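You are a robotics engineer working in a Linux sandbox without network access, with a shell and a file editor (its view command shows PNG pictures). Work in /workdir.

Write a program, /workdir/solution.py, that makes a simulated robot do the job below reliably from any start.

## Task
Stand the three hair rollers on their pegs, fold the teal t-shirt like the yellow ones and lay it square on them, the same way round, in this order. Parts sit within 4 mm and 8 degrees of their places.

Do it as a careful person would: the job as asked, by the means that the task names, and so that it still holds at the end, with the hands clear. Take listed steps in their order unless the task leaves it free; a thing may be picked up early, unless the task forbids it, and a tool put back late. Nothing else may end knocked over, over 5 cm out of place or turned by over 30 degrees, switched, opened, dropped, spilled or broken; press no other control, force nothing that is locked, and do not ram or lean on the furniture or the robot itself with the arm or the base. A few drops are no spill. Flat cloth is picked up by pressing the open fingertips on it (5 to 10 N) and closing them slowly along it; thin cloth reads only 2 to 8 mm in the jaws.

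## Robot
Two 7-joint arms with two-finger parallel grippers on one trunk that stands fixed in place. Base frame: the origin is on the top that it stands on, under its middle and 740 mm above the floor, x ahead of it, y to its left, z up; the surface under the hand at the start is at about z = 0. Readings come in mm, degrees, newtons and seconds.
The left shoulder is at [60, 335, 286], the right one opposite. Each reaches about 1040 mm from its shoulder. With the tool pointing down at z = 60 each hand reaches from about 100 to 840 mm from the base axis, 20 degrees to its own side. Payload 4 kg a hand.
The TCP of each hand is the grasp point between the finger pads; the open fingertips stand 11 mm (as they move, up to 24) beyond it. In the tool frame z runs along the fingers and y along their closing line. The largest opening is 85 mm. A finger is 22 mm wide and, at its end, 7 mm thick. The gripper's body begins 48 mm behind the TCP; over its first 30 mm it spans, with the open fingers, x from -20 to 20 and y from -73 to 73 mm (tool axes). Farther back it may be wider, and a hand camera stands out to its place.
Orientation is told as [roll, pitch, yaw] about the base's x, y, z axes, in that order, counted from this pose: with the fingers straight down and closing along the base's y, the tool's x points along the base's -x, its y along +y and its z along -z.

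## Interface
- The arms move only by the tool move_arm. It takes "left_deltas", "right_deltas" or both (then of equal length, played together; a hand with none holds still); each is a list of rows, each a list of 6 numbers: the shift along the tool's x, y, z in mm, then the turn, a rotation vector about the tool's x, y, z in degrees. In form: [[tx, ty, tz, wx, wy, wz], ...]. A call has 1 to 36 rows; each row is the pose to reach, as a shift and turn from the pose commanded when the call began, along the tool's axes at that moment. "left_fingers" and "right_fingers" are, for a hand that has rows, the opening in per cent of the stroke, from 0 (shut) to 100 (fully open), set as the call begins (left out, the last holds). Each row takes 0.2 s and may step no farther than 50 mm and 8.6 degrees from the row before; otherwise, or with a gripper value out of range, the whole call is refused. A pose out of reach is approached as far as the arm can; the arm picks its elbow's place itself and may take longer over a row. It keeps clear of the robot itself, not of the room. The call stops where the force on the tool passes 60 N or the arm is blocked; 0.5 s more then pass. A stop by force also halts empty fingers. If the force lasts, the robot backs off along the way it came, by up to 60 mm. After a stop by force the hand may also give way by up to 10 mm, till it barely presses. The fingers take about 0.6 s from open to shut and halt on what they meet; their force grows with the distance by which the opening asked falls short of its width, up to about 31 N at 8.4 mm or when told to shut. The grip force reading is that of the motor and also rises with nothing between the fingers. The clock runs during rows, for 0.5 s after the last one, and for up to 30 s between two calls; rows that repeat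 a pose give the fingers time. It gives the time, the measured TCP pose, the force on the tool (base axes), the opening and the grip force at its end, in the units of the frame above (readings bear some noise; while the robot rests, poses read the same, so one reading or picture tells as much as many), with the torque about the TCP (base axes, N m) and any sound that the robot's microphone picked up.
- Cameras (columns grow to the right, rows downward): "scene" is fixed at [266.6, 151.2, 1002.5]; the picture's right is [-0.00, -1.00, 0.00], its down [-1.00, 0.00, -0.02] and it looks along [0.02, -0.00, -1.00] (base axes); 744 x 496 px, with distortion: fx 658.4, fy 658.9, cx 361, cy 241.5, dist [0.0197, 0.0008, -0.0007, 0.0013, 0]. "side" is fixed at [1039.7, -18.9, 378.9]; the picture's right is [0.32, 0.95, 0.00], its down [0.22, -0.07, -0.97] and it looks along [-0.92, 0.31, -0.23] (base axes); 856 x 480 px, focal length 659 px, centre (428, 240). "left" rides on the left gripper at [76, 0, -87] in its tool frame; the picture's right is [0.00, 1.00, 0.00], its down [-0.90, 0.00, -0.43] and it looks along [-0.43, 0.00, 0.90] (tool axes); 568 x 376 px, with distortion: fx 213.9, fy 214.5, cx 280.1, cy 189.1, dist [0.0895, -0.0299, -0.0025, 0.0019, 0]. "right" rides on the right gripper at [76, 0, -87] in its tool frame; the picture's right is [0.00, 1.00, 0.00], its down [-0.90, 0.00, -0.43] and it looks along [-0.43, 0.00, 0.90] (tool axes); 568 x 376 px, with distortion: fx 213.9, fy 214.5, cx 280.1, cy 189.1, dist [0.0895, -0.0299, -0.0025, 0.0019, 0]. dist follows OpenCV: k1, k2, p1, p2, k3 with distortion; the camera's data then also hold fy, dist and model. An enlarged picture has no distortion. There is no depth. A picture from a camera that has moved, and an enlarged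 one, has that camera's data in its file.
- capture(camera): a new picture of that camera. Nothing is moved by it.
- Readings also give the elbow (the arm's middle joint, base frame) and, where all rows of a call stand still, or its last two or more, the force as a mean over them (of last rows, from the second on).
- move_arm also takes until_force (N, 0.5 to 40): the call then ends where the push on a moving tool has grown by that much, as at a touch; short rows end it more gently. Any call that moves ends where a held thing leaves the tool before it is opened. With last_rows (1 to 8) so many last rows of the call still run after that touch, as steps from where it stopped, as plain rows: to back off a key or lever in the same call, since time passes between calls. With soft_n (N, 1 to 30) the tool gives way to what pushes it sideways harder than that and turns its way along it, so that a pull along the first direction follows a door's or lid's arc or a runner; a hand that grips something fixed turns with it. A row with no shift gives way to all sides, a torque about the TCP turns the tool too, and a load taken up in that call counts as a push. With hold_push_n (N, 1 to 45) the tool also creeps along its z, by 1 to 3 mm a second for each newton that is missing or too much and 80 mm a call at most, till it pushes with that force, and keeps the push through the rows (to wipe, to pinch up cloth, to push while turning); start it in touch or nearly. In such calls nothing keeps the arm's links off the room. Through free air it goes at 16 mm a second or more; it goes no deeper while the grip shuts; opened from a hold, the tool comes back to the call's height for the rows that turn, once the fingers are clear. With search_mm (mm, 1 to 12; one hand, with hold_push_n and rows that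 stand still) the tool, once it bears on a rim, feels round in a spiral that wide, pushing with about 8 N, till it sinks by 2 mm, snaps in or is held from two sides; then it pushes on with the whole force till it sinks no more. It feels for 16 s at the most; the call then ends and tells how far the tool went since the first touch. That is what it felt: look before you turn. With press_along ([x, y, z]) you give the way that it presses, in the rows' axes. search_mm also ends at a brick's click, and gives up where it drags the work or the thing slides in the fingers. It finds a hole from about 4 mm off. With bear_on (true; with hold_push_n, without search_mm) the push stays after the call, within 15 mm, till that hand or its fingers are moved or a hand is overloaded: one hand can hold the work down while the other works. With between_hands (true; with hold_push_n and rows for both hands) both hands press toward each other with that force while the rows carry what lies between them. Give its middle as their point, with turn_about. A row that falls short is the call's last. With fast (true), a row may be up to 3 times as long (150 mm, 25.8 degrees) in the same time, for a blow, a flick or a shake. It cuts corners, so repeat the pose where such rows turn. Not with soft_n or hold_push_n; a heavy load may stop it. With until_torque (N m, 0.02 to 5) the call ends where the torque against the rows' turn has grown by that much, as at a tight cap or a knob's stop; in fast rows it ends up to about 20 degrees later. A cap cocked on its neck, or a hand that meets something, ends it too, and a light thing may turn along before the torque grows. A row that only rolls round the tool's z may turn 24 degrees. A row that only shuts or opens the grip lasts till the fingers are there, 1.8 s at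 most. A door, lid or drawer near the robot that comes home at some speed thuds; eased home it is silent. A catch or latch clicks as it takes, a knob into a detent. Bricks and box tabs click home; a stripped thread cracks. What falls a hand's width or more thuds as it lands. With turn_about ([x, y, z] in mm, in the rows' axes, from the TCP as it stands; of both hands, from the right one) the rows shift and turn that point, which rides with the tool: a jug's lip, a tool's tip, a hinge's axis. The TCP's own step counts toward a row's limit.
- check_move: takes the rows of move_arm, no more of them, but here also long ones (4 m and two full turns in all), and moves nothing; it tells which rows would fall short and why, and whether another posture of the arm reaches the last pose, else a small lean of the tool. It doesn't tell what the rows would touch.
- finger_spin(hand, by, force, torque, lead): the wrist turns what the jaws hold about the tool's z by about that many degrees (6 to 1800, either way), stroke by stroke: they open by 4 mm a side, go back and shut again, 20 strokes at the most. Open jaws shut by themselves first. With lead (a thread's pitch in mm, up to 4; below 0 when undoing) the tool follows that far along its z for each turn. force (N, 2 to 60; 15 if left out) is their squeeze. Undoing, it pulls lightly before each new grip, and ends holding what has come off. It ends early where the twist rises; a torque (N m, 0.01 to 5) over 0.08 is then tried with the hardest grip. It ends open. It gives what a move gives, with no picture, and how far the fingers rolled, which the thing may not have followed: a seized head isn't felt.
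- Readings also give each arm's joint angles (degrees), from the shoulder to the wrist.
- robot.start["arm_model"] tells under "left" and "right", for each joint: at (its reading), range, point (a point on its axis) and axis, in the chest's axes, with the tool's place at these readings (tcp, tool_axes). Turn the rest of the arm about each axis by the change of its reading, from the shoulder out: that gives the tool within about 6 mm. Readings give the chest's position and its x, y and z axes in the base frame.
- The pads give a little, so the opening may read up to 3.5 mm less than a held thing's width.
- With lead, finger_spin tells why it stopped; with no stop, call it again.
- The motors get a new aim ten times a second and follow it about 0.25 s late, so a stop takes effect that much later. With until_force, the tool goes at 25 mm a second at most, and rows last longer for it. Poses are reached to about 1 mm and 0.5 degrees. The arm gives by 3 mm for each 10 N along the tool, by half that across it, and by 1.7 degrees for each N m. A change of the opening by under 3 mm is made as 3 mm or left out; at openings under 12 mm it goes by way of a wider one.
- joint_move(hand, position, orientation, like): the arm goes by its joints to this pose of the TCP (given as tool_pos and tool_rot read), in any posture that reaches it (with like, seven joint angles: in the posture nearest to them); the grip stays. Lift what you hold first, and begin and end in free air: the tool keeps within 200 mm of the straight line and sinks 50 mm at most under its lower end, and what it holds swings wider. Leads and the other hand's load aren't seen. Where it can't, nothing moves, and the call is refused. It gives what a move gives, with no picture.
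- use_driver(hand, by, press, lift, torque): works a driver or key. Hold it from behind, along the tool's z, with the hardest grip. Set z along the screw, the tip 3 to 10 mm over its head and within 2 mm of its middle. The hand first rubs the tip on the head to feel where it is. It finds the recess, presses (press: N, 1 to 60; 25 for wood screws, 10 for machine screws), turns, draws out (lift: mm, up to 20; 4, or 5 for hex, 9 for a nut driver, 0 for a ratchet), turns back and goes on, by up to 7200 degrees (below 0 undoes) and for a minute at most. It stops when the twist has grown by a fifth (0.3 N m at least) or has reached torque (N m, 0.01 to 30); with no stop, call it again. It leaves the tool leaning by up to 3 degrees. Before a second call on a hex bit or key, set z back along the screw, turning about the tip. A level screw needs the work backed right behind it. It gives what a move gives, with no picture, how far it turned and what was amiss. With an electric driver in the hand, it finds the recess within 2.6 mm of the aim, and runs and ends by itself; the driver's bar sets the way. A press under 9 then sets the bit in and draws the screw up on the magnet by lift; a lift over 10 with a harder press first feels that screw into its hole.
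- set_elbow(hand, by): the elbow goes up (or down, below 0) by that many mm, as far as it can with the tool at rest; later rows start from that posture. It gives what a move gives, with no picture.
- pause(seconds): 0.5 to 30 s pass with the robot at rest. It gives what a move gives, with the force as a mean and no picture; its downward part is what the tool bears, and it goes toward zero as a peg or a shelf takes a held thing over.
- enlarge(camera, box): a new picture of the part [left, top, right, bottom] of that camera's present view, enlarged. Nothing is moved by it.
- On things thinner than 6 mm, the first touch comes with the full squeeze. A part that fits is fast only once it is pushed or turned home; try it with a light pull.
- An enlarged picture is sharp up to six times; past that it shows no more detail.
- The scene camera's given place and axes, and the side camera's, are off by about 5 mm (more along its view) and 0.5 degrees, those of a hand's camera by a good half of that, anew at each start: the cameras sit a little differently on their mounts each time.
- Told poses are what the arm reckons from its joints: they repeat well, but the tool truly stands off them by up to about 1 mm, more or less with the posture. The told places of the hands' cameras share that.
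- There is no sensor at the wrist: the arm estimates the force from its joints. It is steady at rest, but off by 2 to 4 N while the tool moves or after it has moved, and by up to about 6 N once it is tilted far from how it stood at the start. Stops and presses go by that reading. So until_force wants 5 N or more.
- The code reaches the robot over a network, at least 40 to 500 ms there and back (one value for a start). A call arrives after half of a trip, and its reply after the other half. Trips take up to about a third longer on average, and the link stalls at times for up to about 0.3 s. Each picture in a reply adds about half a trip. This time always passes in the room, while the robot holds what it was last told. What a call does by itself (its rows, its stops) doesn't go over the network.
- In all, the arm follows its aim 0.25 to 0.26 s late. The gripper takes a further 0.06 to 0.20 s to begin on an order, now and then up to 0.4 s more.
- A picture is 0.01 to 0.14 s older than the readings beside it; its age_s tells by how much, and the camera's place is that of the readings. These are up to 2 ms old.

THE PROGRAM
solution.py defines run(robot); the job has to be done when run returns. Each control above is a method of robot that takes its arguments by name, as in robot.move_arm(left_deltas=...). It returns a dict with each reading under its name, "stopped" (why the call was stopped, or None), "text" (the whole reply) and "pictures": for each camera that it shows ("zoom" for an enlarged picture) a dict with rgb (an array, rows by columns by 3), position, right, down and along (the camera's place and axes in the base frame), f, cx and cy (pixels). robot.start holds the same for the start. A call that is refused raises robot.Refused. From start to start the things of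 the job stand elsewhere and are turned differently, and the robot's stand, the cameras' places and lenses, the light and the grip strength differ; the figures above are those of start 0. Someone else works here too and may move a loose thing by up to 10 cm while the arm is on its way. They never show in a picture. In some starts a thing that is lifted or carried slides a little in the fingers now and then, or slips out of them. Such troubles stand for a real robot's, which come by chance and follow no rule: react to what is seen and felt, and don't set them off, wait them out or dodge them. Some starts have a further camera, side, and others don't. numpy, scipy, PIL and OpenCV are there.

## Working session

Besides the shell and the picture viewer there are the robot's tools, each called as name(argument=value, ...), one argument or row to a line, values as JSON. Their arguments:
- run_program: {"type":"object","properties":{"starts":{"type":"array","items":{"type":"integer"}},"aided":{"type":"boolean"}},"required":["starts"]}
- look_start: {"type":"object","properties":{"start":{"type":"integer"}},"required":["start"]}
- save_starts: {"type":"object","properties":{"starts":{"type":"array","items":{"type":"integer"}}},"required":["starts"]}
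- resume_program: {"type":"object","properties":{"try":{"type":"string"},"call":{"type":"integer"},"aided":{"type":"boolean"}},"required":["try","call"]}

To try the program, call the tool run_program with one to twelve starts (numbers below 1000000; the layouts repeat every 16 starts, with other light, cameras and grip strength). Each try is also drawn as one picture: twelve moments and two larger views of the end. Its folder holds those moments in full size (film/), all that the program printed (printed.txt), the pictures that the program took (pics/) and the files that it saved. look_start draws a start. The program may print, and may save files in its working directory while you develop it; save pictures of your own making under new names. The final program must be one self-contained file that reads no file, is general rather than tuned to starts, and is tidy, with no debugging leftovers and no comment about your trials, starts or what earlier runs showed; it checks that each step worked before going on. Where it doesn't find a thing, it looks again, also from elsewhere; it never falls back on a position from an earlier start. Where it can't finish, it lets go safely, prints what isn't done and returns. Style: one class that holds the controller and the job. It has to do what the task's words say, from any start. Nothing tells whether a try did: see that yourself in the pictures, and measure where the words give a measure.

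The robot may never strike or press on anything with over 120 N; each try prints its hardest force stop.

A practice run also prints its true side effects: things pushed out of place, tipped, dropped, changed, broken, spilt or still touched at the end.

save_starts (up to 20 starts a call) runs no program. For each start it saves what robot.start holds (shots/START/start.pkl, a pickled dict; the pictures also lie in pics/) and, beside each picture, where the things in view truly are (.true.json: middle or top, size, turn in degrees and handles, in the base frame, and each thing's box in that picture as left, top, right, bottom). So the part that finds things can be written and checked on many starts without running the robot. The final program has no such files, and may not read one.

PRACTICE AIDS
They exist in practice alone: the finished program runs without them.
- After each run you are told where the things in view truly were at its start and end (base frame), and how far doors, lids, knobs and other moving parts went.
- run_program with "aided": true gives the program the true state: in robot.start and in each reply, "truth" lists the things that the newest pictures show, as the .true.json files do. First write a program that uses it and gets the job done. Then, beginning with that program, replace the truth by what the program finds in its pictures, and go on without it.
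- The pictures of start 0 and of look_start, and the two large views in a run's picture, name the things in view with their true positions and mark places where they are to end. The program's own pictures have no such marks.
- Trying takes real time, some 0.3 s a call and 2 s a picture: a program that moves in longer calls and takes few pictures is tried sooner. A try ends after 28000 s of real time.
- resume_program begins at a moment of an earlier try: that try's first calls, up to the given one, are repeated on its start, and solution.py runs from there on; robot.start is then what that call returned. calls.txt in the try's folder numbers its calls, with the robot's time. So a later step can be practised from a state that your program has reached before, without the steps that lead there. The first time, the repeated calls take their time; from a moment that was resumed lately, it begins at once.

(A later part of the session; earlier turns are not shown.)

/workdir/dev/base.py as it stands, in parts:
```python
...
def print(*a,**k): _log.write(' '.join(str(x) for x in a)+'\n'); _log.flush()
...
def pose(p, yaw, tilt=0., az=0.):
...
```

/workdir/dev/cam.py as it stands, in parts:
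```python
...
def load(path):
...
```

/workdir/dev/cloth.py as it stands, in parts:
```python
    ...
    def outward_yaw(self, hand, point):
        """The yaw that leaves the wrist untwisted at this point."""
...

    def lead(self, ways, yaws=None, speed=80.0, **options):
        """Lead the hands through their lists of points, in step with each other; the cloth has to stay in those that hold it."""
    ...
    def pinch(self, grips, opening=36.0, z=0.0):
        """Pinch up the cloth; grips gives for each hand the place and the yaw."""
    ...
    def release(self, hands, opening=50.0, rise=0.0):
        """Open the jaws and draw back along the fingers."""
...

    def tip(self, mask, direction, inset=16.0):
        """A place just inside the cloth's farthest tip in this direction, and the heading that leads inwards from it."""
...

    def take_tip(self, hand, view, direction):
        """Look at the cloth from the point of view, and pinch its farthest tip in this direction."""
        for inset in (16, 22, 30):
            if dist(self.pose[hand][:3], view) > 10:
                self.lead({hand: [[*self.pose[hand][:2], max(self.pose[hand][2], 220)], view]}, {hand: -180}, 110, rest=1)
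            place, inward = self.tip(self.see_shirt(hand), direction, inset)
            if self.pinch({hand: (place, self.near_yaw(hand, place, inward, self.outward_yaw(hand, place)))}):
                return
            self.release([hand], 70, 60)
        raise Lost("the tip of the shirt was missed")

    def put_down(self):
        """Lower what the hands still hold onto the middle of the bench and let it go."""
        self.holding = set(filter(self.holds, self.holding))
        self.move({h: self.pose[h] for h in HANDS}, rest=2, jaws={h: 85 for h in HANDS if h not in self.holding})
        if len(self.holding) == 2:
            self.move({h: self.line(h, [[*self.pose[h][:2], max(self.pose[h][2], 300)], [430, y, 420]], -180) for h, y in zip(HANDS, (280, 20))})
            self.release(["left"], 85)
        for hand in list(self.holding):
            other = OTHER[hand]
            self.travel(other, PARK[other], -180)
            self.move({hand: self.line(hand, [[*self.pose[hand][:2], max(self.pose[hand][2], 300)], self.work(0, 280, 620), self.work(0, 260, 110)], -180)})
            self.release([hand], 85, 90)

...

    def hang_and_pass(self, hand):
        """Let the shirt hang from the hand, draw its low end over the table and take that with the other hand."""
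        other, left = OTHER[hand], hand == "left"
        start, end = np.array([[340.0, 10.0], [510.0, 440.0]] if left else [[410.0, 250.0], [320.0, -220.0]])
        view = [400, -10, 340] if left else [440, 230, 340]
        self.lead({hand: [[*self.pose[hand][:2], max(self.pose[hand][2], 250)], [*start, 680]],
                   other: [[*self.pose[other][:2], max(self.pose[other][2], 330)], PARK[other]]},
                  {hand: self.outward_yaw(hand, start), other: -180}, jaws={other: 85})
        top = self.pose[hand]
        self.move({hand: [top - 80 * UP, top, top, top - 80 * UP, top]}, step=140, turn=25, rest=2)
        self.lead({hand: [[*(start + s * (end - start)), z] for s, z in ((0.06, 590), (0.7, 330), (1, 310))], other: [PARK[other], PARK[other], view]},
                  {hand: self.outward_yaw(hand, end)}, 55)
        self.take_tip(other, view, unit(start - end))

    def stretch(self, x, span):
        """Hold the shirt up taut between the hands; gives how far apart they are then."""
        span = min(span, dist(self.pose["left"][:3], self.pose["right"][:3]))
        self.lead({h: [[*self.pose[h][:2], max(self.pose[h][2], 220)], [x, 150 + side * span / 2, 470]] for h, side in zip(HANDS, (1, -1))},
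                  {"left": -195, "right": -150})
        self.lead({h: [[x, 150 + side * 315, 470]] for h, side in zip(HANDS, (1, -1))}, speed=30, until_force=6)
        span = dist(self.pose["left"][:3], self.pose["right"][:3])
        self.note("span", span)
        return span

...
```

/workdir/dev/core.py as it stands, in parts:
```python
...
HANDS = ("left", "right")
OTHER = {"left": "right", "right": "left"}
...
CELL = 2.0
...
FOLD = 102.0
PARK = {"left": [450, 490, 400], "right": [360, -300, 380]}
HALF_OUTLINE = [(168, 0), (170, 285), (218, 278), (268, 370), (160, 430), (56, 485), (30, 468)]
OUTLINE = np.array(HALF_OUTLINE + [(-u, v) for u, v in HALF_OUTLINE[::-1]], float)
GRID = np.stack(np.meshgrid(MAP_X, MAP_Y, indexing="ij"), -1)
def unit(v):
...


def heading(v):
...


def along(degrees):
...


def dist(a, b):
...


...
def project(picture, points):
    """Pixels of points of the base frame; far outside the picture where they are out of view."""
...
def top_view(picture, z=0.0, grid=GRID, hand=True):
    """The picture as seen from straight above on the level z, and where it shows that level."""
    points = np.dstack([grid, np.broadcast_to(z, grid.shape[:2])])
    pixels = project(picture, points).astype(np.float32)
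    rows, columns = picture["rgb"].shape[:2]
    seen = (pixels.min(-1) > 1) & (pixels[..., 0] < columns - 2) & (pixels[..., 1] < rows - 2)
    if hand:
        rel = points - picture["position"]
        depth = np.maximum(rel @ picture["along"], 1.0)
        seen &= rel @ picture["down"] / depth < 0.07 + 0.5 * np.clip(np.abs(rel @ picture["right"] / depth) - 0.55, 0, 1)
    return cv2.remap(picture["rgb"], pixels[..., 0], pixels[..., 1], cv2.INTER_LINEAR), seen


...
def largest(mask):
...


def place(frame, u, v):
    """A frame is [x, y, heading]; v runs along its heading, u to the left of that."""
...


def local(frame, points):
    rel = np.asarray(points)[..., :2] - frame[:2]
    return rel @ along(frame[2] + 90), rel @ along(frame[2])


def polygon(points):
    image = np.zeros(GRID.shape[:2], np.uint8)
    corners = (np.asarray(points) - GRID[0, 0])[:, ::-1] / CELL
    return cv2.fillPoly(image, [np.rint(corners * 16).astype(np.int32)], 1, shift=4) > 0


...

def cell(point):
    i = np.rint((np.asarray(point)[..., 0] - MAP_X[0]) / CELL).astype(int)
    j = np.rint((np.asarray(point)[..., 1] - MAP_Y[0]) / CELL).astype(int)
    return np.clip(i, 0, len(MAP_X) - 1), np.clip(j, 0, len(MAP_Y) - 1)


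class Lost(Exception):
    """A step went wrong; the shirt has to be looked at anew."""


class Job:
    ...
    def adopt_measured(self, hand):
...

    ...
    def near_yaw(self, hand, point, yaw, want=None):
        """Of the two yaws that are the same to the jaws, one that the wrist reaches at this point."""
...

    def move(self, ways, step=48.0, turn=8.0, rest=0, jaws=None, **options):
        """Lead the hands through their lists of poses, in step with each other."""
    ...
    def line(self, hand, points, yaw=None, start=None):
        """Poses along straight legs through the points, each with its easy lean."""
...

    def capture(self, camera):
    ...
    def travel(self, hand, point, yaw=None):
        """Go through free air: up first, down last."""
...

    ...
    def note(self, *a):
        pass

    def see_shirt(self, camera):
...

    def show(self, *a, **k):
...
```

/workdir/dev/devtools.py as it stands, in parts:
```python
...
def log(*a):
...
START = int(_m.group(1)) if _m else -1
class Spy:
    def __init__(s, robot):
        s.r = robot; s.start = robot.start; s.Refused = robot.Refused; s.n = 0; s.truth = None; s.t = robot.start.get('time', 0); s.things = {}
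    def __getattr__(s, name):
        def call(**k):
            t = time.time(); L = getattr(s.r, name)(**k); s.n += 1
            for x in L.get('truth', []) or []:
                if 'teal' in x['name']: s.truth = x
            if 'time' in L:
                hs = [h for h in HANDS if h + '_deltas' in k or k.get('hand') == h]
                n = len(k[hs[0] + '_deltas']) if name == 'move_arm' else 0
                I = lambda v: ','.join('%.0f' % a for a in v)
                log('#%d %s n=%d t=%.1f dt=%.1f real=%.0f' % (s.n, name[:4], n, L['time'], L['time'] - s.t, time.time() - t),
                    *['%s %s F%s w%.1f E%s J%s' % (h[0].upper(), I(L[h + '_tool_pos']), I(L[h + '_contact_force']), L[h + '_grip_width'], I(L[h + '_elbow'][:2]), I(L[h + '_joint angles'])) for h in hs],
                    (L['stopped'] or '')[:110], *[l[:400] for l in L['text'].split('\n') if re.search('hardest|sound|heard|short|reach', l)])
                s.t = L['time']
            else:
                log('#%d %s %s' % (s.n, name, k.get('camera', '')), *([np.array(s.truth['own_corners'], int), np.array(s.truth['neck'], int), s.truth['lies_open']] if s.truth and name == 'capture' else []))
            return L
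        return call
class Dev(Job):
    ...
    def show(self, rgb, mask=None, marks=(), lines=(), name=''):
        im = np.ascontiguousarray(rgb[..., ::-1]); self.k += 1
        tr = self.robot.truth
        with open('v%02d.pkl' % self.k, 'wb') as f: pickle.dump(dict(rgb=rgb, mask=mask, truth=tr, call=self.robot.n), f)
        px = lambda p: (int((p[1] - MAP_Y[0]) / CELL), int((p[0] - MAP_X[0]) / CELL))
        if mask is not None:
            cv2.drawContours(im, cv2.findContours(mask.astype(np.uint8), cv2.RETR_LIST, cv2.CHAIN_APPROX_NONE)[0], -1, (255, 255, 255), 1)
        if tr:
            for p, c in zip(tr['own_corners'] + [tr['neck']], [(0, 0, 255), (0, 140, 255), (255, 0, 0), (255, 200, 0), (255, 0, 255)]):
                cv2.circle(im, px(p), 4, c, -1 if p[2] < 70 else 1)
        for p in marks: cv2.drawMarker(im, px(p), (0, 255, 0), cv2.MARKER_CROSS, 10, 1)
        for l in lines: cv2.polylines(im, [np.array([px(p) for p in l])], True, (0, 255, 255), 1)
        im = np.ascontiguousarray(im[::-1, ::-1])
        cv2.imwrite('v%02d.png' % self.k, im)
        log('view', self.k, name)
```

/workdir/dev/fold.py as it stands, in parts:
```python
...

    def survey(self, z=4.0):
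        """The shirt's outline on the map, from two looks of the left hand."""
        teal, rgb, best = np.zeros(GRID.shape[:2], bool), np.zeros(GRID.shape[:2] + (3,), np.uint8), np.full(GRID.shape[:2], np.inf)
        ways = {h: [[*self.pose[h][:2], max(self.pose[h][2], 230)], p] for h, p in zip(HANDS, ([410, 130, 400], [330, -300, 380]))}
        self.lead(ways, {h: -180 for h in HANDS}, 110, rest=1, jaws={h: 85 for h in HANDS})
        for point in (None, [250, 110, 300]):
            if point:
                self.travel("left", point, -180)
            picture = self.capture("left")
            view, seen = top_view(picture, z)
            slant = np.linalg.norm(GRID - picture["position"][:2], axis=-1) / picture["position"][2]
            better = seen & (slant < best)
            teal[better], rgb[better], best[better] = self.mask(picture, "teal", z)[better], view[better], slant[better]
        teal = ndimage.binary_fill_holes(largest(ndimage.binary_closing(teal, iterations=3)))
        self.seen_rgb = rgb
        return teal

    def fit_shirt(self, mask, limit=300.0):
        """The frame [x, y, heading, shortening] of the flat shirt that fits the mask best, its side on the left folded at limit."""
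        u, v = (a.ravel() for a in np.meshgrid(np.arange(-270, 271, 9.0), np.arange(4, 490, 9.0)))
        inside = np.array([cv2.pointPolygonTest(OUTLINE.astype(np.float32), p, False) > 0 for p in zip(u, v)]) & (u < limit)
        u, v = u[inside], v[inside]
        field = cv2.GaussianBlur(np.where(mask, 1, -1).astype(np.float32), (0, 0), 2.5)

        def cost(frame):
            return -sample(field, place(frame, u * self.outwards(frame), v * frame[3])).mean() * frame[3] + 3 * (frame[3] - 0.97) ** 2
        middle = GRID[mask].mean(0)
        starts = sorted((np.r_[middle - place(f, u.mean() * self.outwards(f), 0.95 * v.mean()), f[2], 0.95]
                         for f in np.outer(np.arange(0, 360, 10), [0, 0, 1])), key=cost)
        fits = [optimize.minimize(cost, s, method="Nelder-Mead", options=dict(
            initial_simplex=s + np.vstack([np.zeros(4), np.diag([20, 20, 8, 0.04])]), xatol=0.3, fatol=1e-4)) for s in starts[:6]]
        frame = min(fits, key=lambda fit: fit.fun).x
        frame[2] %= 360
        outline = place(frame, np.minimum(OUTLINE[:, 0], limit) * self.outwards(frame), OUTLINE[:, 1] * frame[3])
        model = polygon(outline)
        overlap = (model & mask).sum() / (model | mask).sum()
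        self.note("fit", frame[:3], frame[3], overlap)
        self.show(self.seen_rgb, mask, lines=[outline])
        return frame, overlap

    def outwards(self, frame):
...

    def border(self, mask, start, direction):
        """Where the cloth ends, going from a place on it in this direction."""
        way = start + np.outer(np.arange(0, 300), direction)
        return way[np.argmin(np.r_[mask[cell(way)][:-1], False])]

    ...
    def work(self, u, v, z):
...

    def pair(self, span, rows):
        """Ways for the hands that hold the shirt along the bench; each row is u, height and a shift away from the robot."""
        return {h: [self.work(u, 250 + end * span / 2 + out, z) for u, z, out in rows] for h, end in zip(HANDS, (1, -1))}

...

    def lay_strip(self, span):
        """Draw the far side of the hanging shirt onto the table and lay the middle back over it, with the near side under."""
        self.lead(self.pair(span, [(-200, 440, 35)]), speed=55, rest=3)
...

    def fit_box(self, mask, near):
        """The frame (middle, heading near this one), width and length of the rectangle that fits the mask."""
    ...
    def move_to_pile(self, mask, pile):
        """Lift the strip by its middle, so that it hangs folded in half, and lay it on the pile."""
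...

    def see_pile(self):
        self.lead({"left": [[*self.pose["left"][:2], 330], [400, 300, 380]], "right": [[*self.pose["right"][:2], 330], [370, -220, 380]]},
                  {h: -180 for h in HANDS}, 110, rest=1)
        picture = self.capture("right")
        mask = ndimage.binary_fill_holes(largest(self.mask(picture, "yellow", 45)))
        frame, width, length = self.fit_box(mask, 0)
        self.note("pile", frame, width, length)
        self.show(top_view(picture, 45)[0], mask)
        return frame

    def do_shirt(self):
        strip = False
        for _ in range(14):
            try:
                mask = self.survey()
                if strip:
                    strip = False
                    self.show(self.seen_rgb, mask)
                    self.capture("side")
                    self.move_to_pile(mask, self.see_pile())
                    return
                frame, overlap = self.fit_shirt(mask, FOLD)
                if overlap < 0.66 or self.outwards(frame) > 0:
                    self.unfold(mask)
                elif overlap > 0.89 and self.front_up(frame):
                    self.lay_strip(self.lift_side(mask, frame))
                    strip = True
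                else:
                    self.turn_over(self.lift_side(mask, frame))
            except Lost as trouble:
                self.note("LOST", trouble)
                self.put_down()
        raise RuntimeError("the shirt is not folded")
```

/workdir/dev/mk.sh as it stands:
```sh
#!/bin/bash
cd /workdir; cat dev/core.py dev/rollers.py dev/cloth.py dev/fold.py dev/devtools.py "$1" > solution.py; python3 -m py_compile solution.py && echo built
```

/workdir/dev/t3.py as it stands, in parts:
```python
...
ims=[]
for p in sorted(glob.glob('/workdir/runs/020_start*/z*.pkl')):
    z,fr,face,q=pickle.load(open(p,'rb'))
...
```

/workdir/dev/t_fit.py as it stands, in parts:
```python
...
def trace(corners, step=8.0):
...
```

View /tmp/a.png

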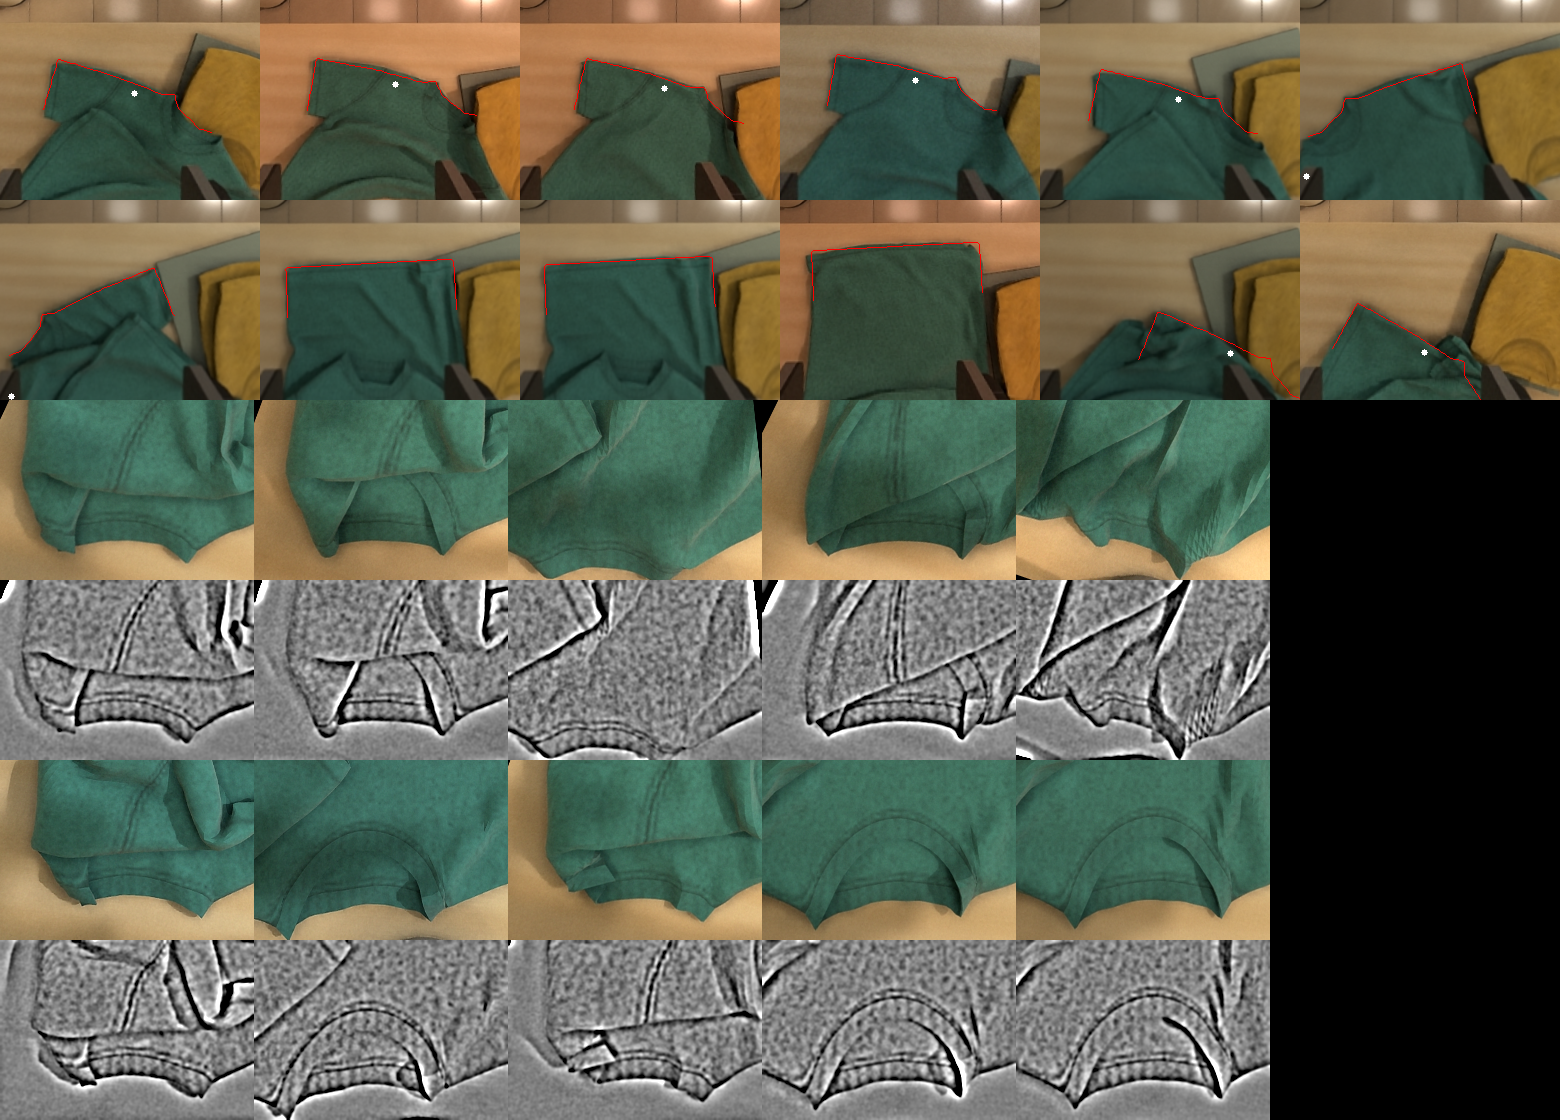

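```bash
cd /workdir; python3 - <<'E'
s=open('dev/core.py').read()
a=s.index('HALF_OUTLINE ='); b=s.index('GRID =')
s=s[:a]+'''POSTURE = {"left": [0, 17, -46, 75, 12, 93, -41], "right": [20, 8, 5, 88, 0, 98, -15]}
'''+s[b:]
s=s.replace('''        seen &= rel @ picture["down"] / depth < 0.07 + 0.5 * np.clip(np.abs(rel @ picture["right"] / depth) - 0.55, 0, 1)
''','''        aside = np.abs(rel @ picture["right"] / depth)
        seen &= rel @ picture["down"] / depth < np.interp(aside, [0.27, 0.3, 0.55, 1.55], [0.5, 0.07, 0.07, 0.57])
''')
a=s.index('def polygon'); b=s.index('def cell')
s=s[:a]+s[b:]
s=s.replace('''class Lost(''','''def trace(corners):
    """Points along the line through the corners, 6 mm apart."""
    run = np.r_[0, np.cumsum(np.linalg.norm(np.diff(corners, axis=0), axis=1))]
    return np.stack([np.interp(np.arange(0, run[-1], 6), run, values) for values in np.transpose(corners)], -1)


# Parts of the flat shirt's outline; u counts from its middle line, v from its hem.
SHOULDER = trace([(218, 263), (268, 355), (160, 413), (72, 452), (54, 470), (30, 456), (-30, 456), (-54, 470), (-72, 452)])
HEM = trace([(-169, 100), (-168, 0), (168, 0), (169, 120)])


class Lost(''')
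open('dev/core.py','w').write(s)

s=open('dev/cloth.py').read()
a=s.index('    def take_tip'); b=s.index('    def put_down')
s=s[:a]+'''    def look_from(self, hand, view):
        """The shirt's outline as the hand's camera shows it from this point."""
        if dist(self.pose[hand][:3], view) > 10:
            self.lead({hand: [[*self.pose[hand][:2], max(self.pose[hand][2], 220)], view]}, {hand: -180}, 110, rest=1, jaws={hand: 85})
        return self.see_shirt(hand)

    def pinch_tip(self, hand, place, inward):
        if self.pinch({hand: (place, self.near_yaw(hand, place, inward, self.outward_yaw(hand, place)))}):
            return True
        self.release([hand], 70, 60)
        return False

'''+s[b:]
s=s.replace('''            self.travel(other, PARK[other], -180)
''','''            self.move({other: self.line(other, [[*self.pose[other][:2], max(self.pose[other][2], 330)], PARK[other]], -180)})
''')
s=s.replace('def hang_and_pass(self, hand):','def hang_and_pass(self, hand, aside=0.0):')
s=s.replace('''        self.take_tip(other, view, unit(start - end))
''','''        for inset in (16, 22, 30):
            if self.pinch_tip(other, *self.tip(self.look_from(other, view), along(heading(start - end) + aside), inset)):
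                return
        raise Lost("the tip of the shirt was missed")
''')
a=s.index('    def stretch'); 
s=s[:a]+'''    def span(self):
        return dist(self.pose["left"][:3], self.pose["right"][:3])

    def stretch(self):
        """Hold the shirt up taut in front of the robot; gives how far apart the hands are then."""
        half = min(220, self.span() / 2)
        self.lead({h: [[*self.pose[h][:2], max(self.pose[h][2], 220)], [480, 150 + side * half, 470]] for h, side in zip(HANDS, (1, -1))},
                  {"left": -195, "right": -150})
        self.lead({h: [[480, 150 + side * 315, 470]] for h, side in zip(HANDS, (1, -1))}, speed=30, until_force=6)
        self.note("span", self.span())
        return self.span()

    def trailing_part(self, free):
        """Draw the stretched shirt onto the table, free this hand and look; gives the part that trails, and its frame."""
        half = self.span() / 2 - 12
        self.lead({"left": [[500, 150 + half, 400], [350, 355, 230], [220, 285, 125]],
                   "right": [[500, 150 - half, 400], [350, -140, 230], [185, -170, 130]]}, speed=45)
        self.release([free], 70)
        self.lead({"left": [[220, 265, 190]], "right": [[*self.pose["right"][:2], 230 if free == "right" else 150]]})
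        mask = self.look_from(free, [490, 90 if free == "right" else 170, 380])
        far = GRID[mask][GRID[mask][:, 0] > GRID[mask][:, 0].max() - 80]
        end = far[far[:, 0].argmax()]
        fits = {"left sleeve": self.fit_edge(mask, frame_through(end, 268, 355, -42), SHOULDER[:-4]),
                "right sleeve": self.fit_edge(mask, frame_through(end, -268, 355, 42), SHOULDER[:-4] * [-1, 1]),
                "hem": self.fit_edge(mask, np.array([end[0], far[:, 1].mean(), 180]), HEM)}
        part = min(fits, key=lambda name: fits[name][1])
        self.note("trailing", part, [f[1] for f in fits.values()], fits[part][0])
        return part if fits[part][1] < 6 else None, fits[part][0], mask

    def unfold(self, mask):
        """Go from grip to grip until the left hand has a hem corner and the right one the shoulder of that side; then lay the shirt open.

        The lowest tip of the hanging shirt leads to two outer corners; what trails from those tells which they are.
        """
        middle = GRID[mask].mean(0)
        self.lead({"left": [PARK["left"]]}, speed=110)
        if not self.pinch_tip("right", *self.tip(mask, unit(max(GRID[mask] - middle, key=np.linalg.norm)), 20)):
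            raise Lost("the shirt was missed")
        self.hang_and_pass("right")
        keep, free, asides = "left", "right", itertools.chain([0, 0], itertools.cycle([35, 0, -35]))
        for turn in range(9):
            if turn and self.stretch() > 510:
                part, frame, mask = self.trailing_part(free)
                if part == "left sleeve" and free == "right":
                    shoulder = self.border(mask, place(frame, 112, 380), along(frame[2])) - 22 * along(frame[2])
                    if self.pinch({"right": (shoulder, frame[2])}, 32):
                        return self.lay_open()
                    self.release(["right"], 70, 60)
                elif part == "right sleeve" and free == "right":
                    if self.pinch_tip("right", *self.tip(mask, along(frame[2] - 70))):
                        keep, free = "right", "left"
                        continue
                elif part == "hem":
                    if "left" in self.holding:
                        self.release(["left"], 70, 60)
                        self.lead({"right": [PARK["right"]]}, speed=110)
                    if not self.pinch_tip("left", *self.tip(mask, along(frame[2] - 135), 20)):
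                        raise Lost("the hem was missed")
                    if "right" in self.holding:
                        keep, free = "left", "right"
                        continue
                keep, = self.holding
            else:
                self.lead({"left": [[450, 300, 400]], "right": [[420, 40, 400]]})
                self.release([OTHER[keep]], 70)
            self.hang_and_pass(keep, next(asides))
            keep, free = OTHER[keep], "right"
        raise Lost("the shirt's corners were not found")

    def lay_open(self):
        ways = self.pair(330, [(-100, 430, 50)])
        self.lead({"left": [[240, 280, 300], [430, 300, 430], *ways["left"]], "right": [[*self.pose["right"][:2], 200], [340, -10, 430], *ways["right"]]},
                  {h: self.bench[2] - 180 for h in HANDS}, 60)
        self.turn_over(self.tighten(), 40)
'''
open('dev/cloth.py','w').write(s)
s=open('dev/core.py').read()
s=s.replace('''def local(frame''','''def frame_through(point, u, v, turn):
    """The frame with this heading in which the point lies at u, v."""
    return np.r_[point - place(np.array([0, 0, turn]), u, v), turn]


def local(frame''')
open('dev/core.py','w').write(s)

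s=open('dev/fold.py').read()
a=s.index('    def survey'); b=s.index('    def border')
s=s[:a]+'''    def survey(self, z=4.0):
        """The shirt's outline on the map, from two looks of the left hand."""
        teal, rgb, best = np.zeros(GRID.shape[:2], bool), np.zeros(GRID.shape[:2] + (3,), np.uint8), np.full(GRID.shape[:2], np.inf)
        ways = {h: [[*self.pose[h][:2], max(self.pose[h][2], 230)], p] for h, p in zip(HANDS, ([410, 130, 400], [370, -240, 380]))}
        self.lead(ways, {h: -180 for h in HANDS}, 110, rest=1, jaws={h: 85 for h in HANDS})
        for hand in HANDS:
            if abs(self.reply[hand + "_joint angles"][0] - POSTURE[hand][0]) > 65:
                self.reset_posture(hand)
        for point in (None, [215, 80, 290]):
            if point:
                self.lead({"left": [point]}, speed=110, rest=1)
            self.last_look = picture = self.capture("left")
            view, seen = top_view(picture, z)
            slant = np.linalg.norm(GRID - picture["position"][:2], axis=-1) / picture["position"][2]
            better = seen & (slant < best)
            teal[better], rgb[better], best[better] = self.mask(picture, "teal", z)[better], view[better], slant[better]
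        teal = ndimage.binary_fill_holes(largest(ndimage.binary_closing(teal, iterations=3)))
        self.seen_rgb = rgb
        return teal

    def reset_posture(self, hand):
        try:
            self.reply = self.robot.joint_move(hand=hand, position=list(self.reply[hand + "_tool_pos"]),
                                               orientation=list(self.reply[hand + "_tool_rot"]), like=POSTURE[hand])
        except self.robot.Refused:
            return
        self.adopt_measured(hand)

    def fit_edge(self, mask, frame, edge):
        """The frame near this one that lays the edge on the mask's outline best, and the mean gap that is left."""
        gap = np.minimum((ndimage.distance_transform_edt(mask) + ndimage.distance_transform_edt(~mask) - 0.5) * CELL, 14)
        middle = edge.mean(0)
        du, dv = (a.ravel() for a in np.meshgrid(np.arange(-66, 67, 3.0), np.arange(-54, 55, 3.0)))
        middles = place(frame, middle[0] + du, middle[1] + dv)
        turns = np.arange(-24, 25, 3.0)
        gaps = np.array([gap[cell(middles[:, None] + place(np.array([0, 0, frame[2] + t]), *(edge - middle).T))].mean(1) for t in turns])
        i, k = np.unravel_index((gaps + (du ** 2 + dv ** 2) / 5000 + turns[:, None] ** 2 / 800).argmin(), gaps.shape)
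        return frame_through(middles[k], *middle, frame[2] + turns[i]), gaps[i, k]

    def fit_ends(self, mask):
        """The frames of the open shirt at its collar and at its hem, or None if it does not lie open with the collar near."""
        frame = frame_through(GRID[mask].mean(0), 40, 245, self.bench[2] + 180)
        (top, top_gap), (hem, hem_gap) = self.fit_edge(mask, frame, SHOULDER[22:]), self.fit_edge(mask, frame, HEM[48:])
        length = dist(place(top, FOLD, 440), place(hem, FOLD, 0))
        self.note("ends", top, hem, top_gap, hem_gap, length)
        self.show(self.seen_rgb, mask, lines=[place(top, *SHOULDER[22:].T), place(hem, *HEM[48:].T)])
        return (top, hem) if max(top_gap, hem_gap) < 7 and 380 < length < 480 else None

    def enlarge(self, picture, point, reach):
        """A sharper picture of the square round the point."""
        pixels = project(picture, point + reach * np.array([[1, 1, 0], [1, -1, 0], [-1, 1, 0], [-1, -1, 0]]))
        size = np.array(picture["rgb"].shape[1::-1])
        box = np.r_[np.clip(pixels.min(0), 0, size - 40), np.clip(pixels.max(0), 40, size)]
        return self.robot.enlarge(camera=picture["camera"], box=[int(v) for v in box])["pictures"]["zoom"]

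    def neckline(self, picture, frame, z):
        """How plainly the stitched arc of a front neckline shows round the frame's origin, and the u of its middle."""
        steps = np.arange(-110.0, 111.0)
        rgb, seen = top_view(picture, z, place(frame, *np.meshgrid(steps, steps)), hand=False)
        level = cv2.GaussianBlur(np.log(rgb[..., 1] + np.float32(5)), (0, 0), 1.3)
        shifts = np.stack(np.meshgrid(np.arange(-26, 27, 1.5), np.arange(-24, 25, 1.5)), -1).reshape(-1, 1, 2)
        rays = along(np.linspace(-150, -30, 48)).T
        best = (0.0, 0.0)
        for radii in itertools.product((52, 57, 62, 67), (57, 62)):
            inner, on, outer = (cv2.remap(level, *np.moveaxis(110 + shifts + rays * np.add(radii, d), -1, 0).astype(np.float32), cv2.INTER_LINEAR)
                                for d in (-5.5, 0, 5.5))
            dark = np.clip(np.minimum(inner, outer) - on, -0.03, 0.06).reshape(len(shifts), 8, -1).mean(2)
            scores = np.sort(dark, 1)[:, 2:6].mean(1)
            best = max(best, (scores.max(), shifts[scores.argmax(), 0, 0]))
        return best

'''+s[b:]
a=s.index('    def pair('); b=s.index('    def lay_strip')
s=s[:a]+'''    def pair(self, span, rows, ahead=0.0):
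        """Ways for the hands that hold the shirt along the bench; each row is u, height and a shift away from the robot."""
        return {"left": [self.work(u + ahead, 250 + span / 2 + out, z) for u, z, out in rows],
                "right": [self.work(u, 250 - span / 2 + out, z) for u, z, out in rows]}

    def lift_side(self, mask, top, hem):
        """Lift the shirt by both ends of the fold line on the right, and draw that taut; gives its length."""
        near = self.border(mask, place(top, FOLD, 390), along(top[2])) - 22 * along(top[2])
        far = self.border(mask, place(hem, FOLD, 60), -along(hem[2])) + 22 * along(hem[2])
        far += max(far[0] - 530, 0) * unit(near - far)
        self.note("grips", near, far)
        yaw = heading(far - near) - 180
        if not self.pinch({"right": (near, yaw), "left": (far, yaw)}, 32):
            self.release(HANDS, 50, 90)
            raise Lost("the shirt's edge was missed")
        ways = self.pair(dist(near, far), [(-100, 430, 50)])
        self.lead({"right": [[*near, 150], *ways["right"]], "left": [[*far, 150], *ways["left"]]}, {h: self.bench[2] - 180 for h in HANDS}, 60)
        return self.tighten()

    def tighten(self):
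        self.lead(self.pair(500, [(-100, 430, 50)]), speed=20, until_force=5)
        self.note("span", self.span())
        return self.span() - 12

    def lay(self, ways, speed=36):
        """Lead both hands down to the table and let the cloth go there."""
        if not self.lead(ways, None, speed, rest=1):
            raise Lost("the hands did not get down to the table")
        self.release(HANDS, 40, 90)

    def turn_over(self, span, ahead=0.0):
        """Draw the shirt, which hangs between the hands, onto the table from the right."""
        self.lead(self.pair(span, [(-310, 440, 20)], ahead), speed=55, rest=3)
        self.capture("side")
        self.lay(self.pair(span, [(-270, 400, 15), (-110, 235, 8), (60, 70, 4), (FOLD - 6, 34, 4)], ahead))

'''+s[b:]
a=s.index('    def see_pile')
s=s[:a]+'''    def see_pile(self):
        picture = self.capture("right")
        mask = ndimage.binary_fill_holes(largest(self.mask(picture, "yellow", 45)))
        frame, width, length = self.fit_box(mask, 0)
        self.note("pile", frame, width, length)
        self.show(top_view(picture, 45)[0], mask)
        return frame

    def front_up(self, top):
        """Whether the front neckline shows; if so, the frame is set on its middle."""
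        middle = place(top, 0, 460)
        score, u = self.neckline(self.enlarge(self.last_look, np.r_[place(top, 0, 430), 4], 95), np.r_[middle, top[2]], 4)
        self.note("neckline", 100 * score, u)
        if score > 0.015:
            top[:2] = place(top, u, 0)
        return score > 0.015

    def do_shirt(self):
        strip = False
        for _ in range(14):
            try:
                mask = self.survey()
                if strip:
                    strip = False
                    self.show(self.seen_rgb, mask)
                    self.capture("side")
                    self.move_to_pile(mask, self.see_pile())
                    return
                ends = self.fit_ends(mask)
                if not ends:
                    self.unfold(mask)
                elif self.front_up(ends[0]):
                    self.lay_strip(self.lift_side(mask, *ends))
                    strip = True
                else:
                    self.turn_over(self.lift_side(mask, *ends))
            except Lost as trouble:
                self.note("LOST", trouble)
                self.put_down()
        raise RuntimeError("the shirt is not folded")
'''
open('dev/fold.py','w').write(s)
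s=open('dev/devtools.py').read()
s=s.replace("cv2.polylines(im, [np.array([px(p) for p in l])], True,","cv2.polylines(im, [np.array([px(p) for p in l])], False,")
s=s.replace("            t = time.time(); L =","            if s.t > s.cap: s.cap = 1e9; raise RuntimeError('dev limit')\n            t = time.time(); L =").replace("class Spy:\n","class Spy:\n    cap = 1e9\n")
open('dev/devtools.py','w').write(s)
E
cat > dev/x6.py <<'E'

L, R = HANDS
def run(robot):
    j = Dev(Spy(robot))
    m = j.survey(); j.show(j.seen_rgb, m)
    p = j.capture(R); f = j.see_pile()
    z = j.enlarge(p, np.r_[f[:2], 45], 150); pickle.dump((p, z, f, j.wood), open('pile.pkl', 'wb'))
    if START < 2:
        j.lead({L: [[410, 130, 400]]}, speed=110)
        j.reply = j.robot.joint_move(hand=L, position=list(j.reply['left_tool_pos']), orientation=list(j.reply['left_tool_rot']), like=[-109,-22,-111,74,-21,97,-6]); log(j.reply['text'][:900])
        j.reset_posture(L); log(j.reply['text'][:900], j.pose[L])
        j.lead({L: [[410, 230, 400]]}, speed=110)
E
dev/mk.sh dev/x6.py; python3 - <<'E'
import sys,glob,pickle,time; sys.path.insert(0,'/workdir')
import os; os.chdir('/tmp')
from solution import *
j=Job.__new__(Job); j.bench=np.array([75,75,7.])
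print(len(SHOULDER),SHOULDER[22],len(HEM),HEM[48])
for p in sorted(glob.glob('/workdir/runs/020_start*/z*.pkl')):
    z,fr,face,q=pickle.load(open(p,'rb')); d=pickle.load(open(p.replace('/z','/v'),'rb')); m=d['mask']; t=time.time()
    f=frame_through(GRID[m].mean(0),40,245,187); top,g=j.fit_edge(m,f,SHOULDER[22:]); hem,g2=j.fit_edge(m,f,HEM[48:])
    sc,u=j.neckline(z,np.r_[place(top,0,460),top[2]],4)
    print(p[-14:],face,'%.1f %.1f len %.0f'%(g,g2,dist(place(top,FOLD,440),place(hem,FOLD,0))),'score %.2f u %.0f'%(100*sc,u),np.round(local(top,np.array(d['truth']['neck']))),'%.2fs'%(time.time()-t))
E
```

```text
built
82 [243.95688754 367.91204187] 93 [19.99500012  0.        ]
start0/z05.pkl False 3.8 9.5 len 370 score 0.91 u 20 [ -4. 459.] 0.13s
start1/z08.pkl True 3.3 6.7 len 414 score 2.45 u 13 [ -6. 460.] 0.13s
start1/z09.pkl False 3.3 2.6 len 400 score 1.38 u -18 [-31. 479.] 0.13s
start1/z10.pkl True 5.9 1.3 len 420 score 0.66 u 12 [-18. 462.] 0.13s
start1/z11.pkl False 4.4 1.4 len 412 score 1.92 u -26 [ -3. 461.] 0.13s
start3/z05.pkl False 3.0 2.7 len 365 score 1.31 u 14 [  6. 461.] 0.13s
start3/z06.pkl True 3.6 1.1 len 434 score 4.10 u -17 [-26. 469.] 0.13s
start7/z12.pkl False 3.5 8.7 len 390 score 3.06 u 10 [  1. 460.] 0.13s
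start7/z13.pkl True 3.1 6.4 len 418 score 5.60 u 7 [  1. 460.] 0.13s
start7/z14.pkl True 2.9 6.6 len 421 score 5.21 u 8 [  5. 461.] 0.13s
```

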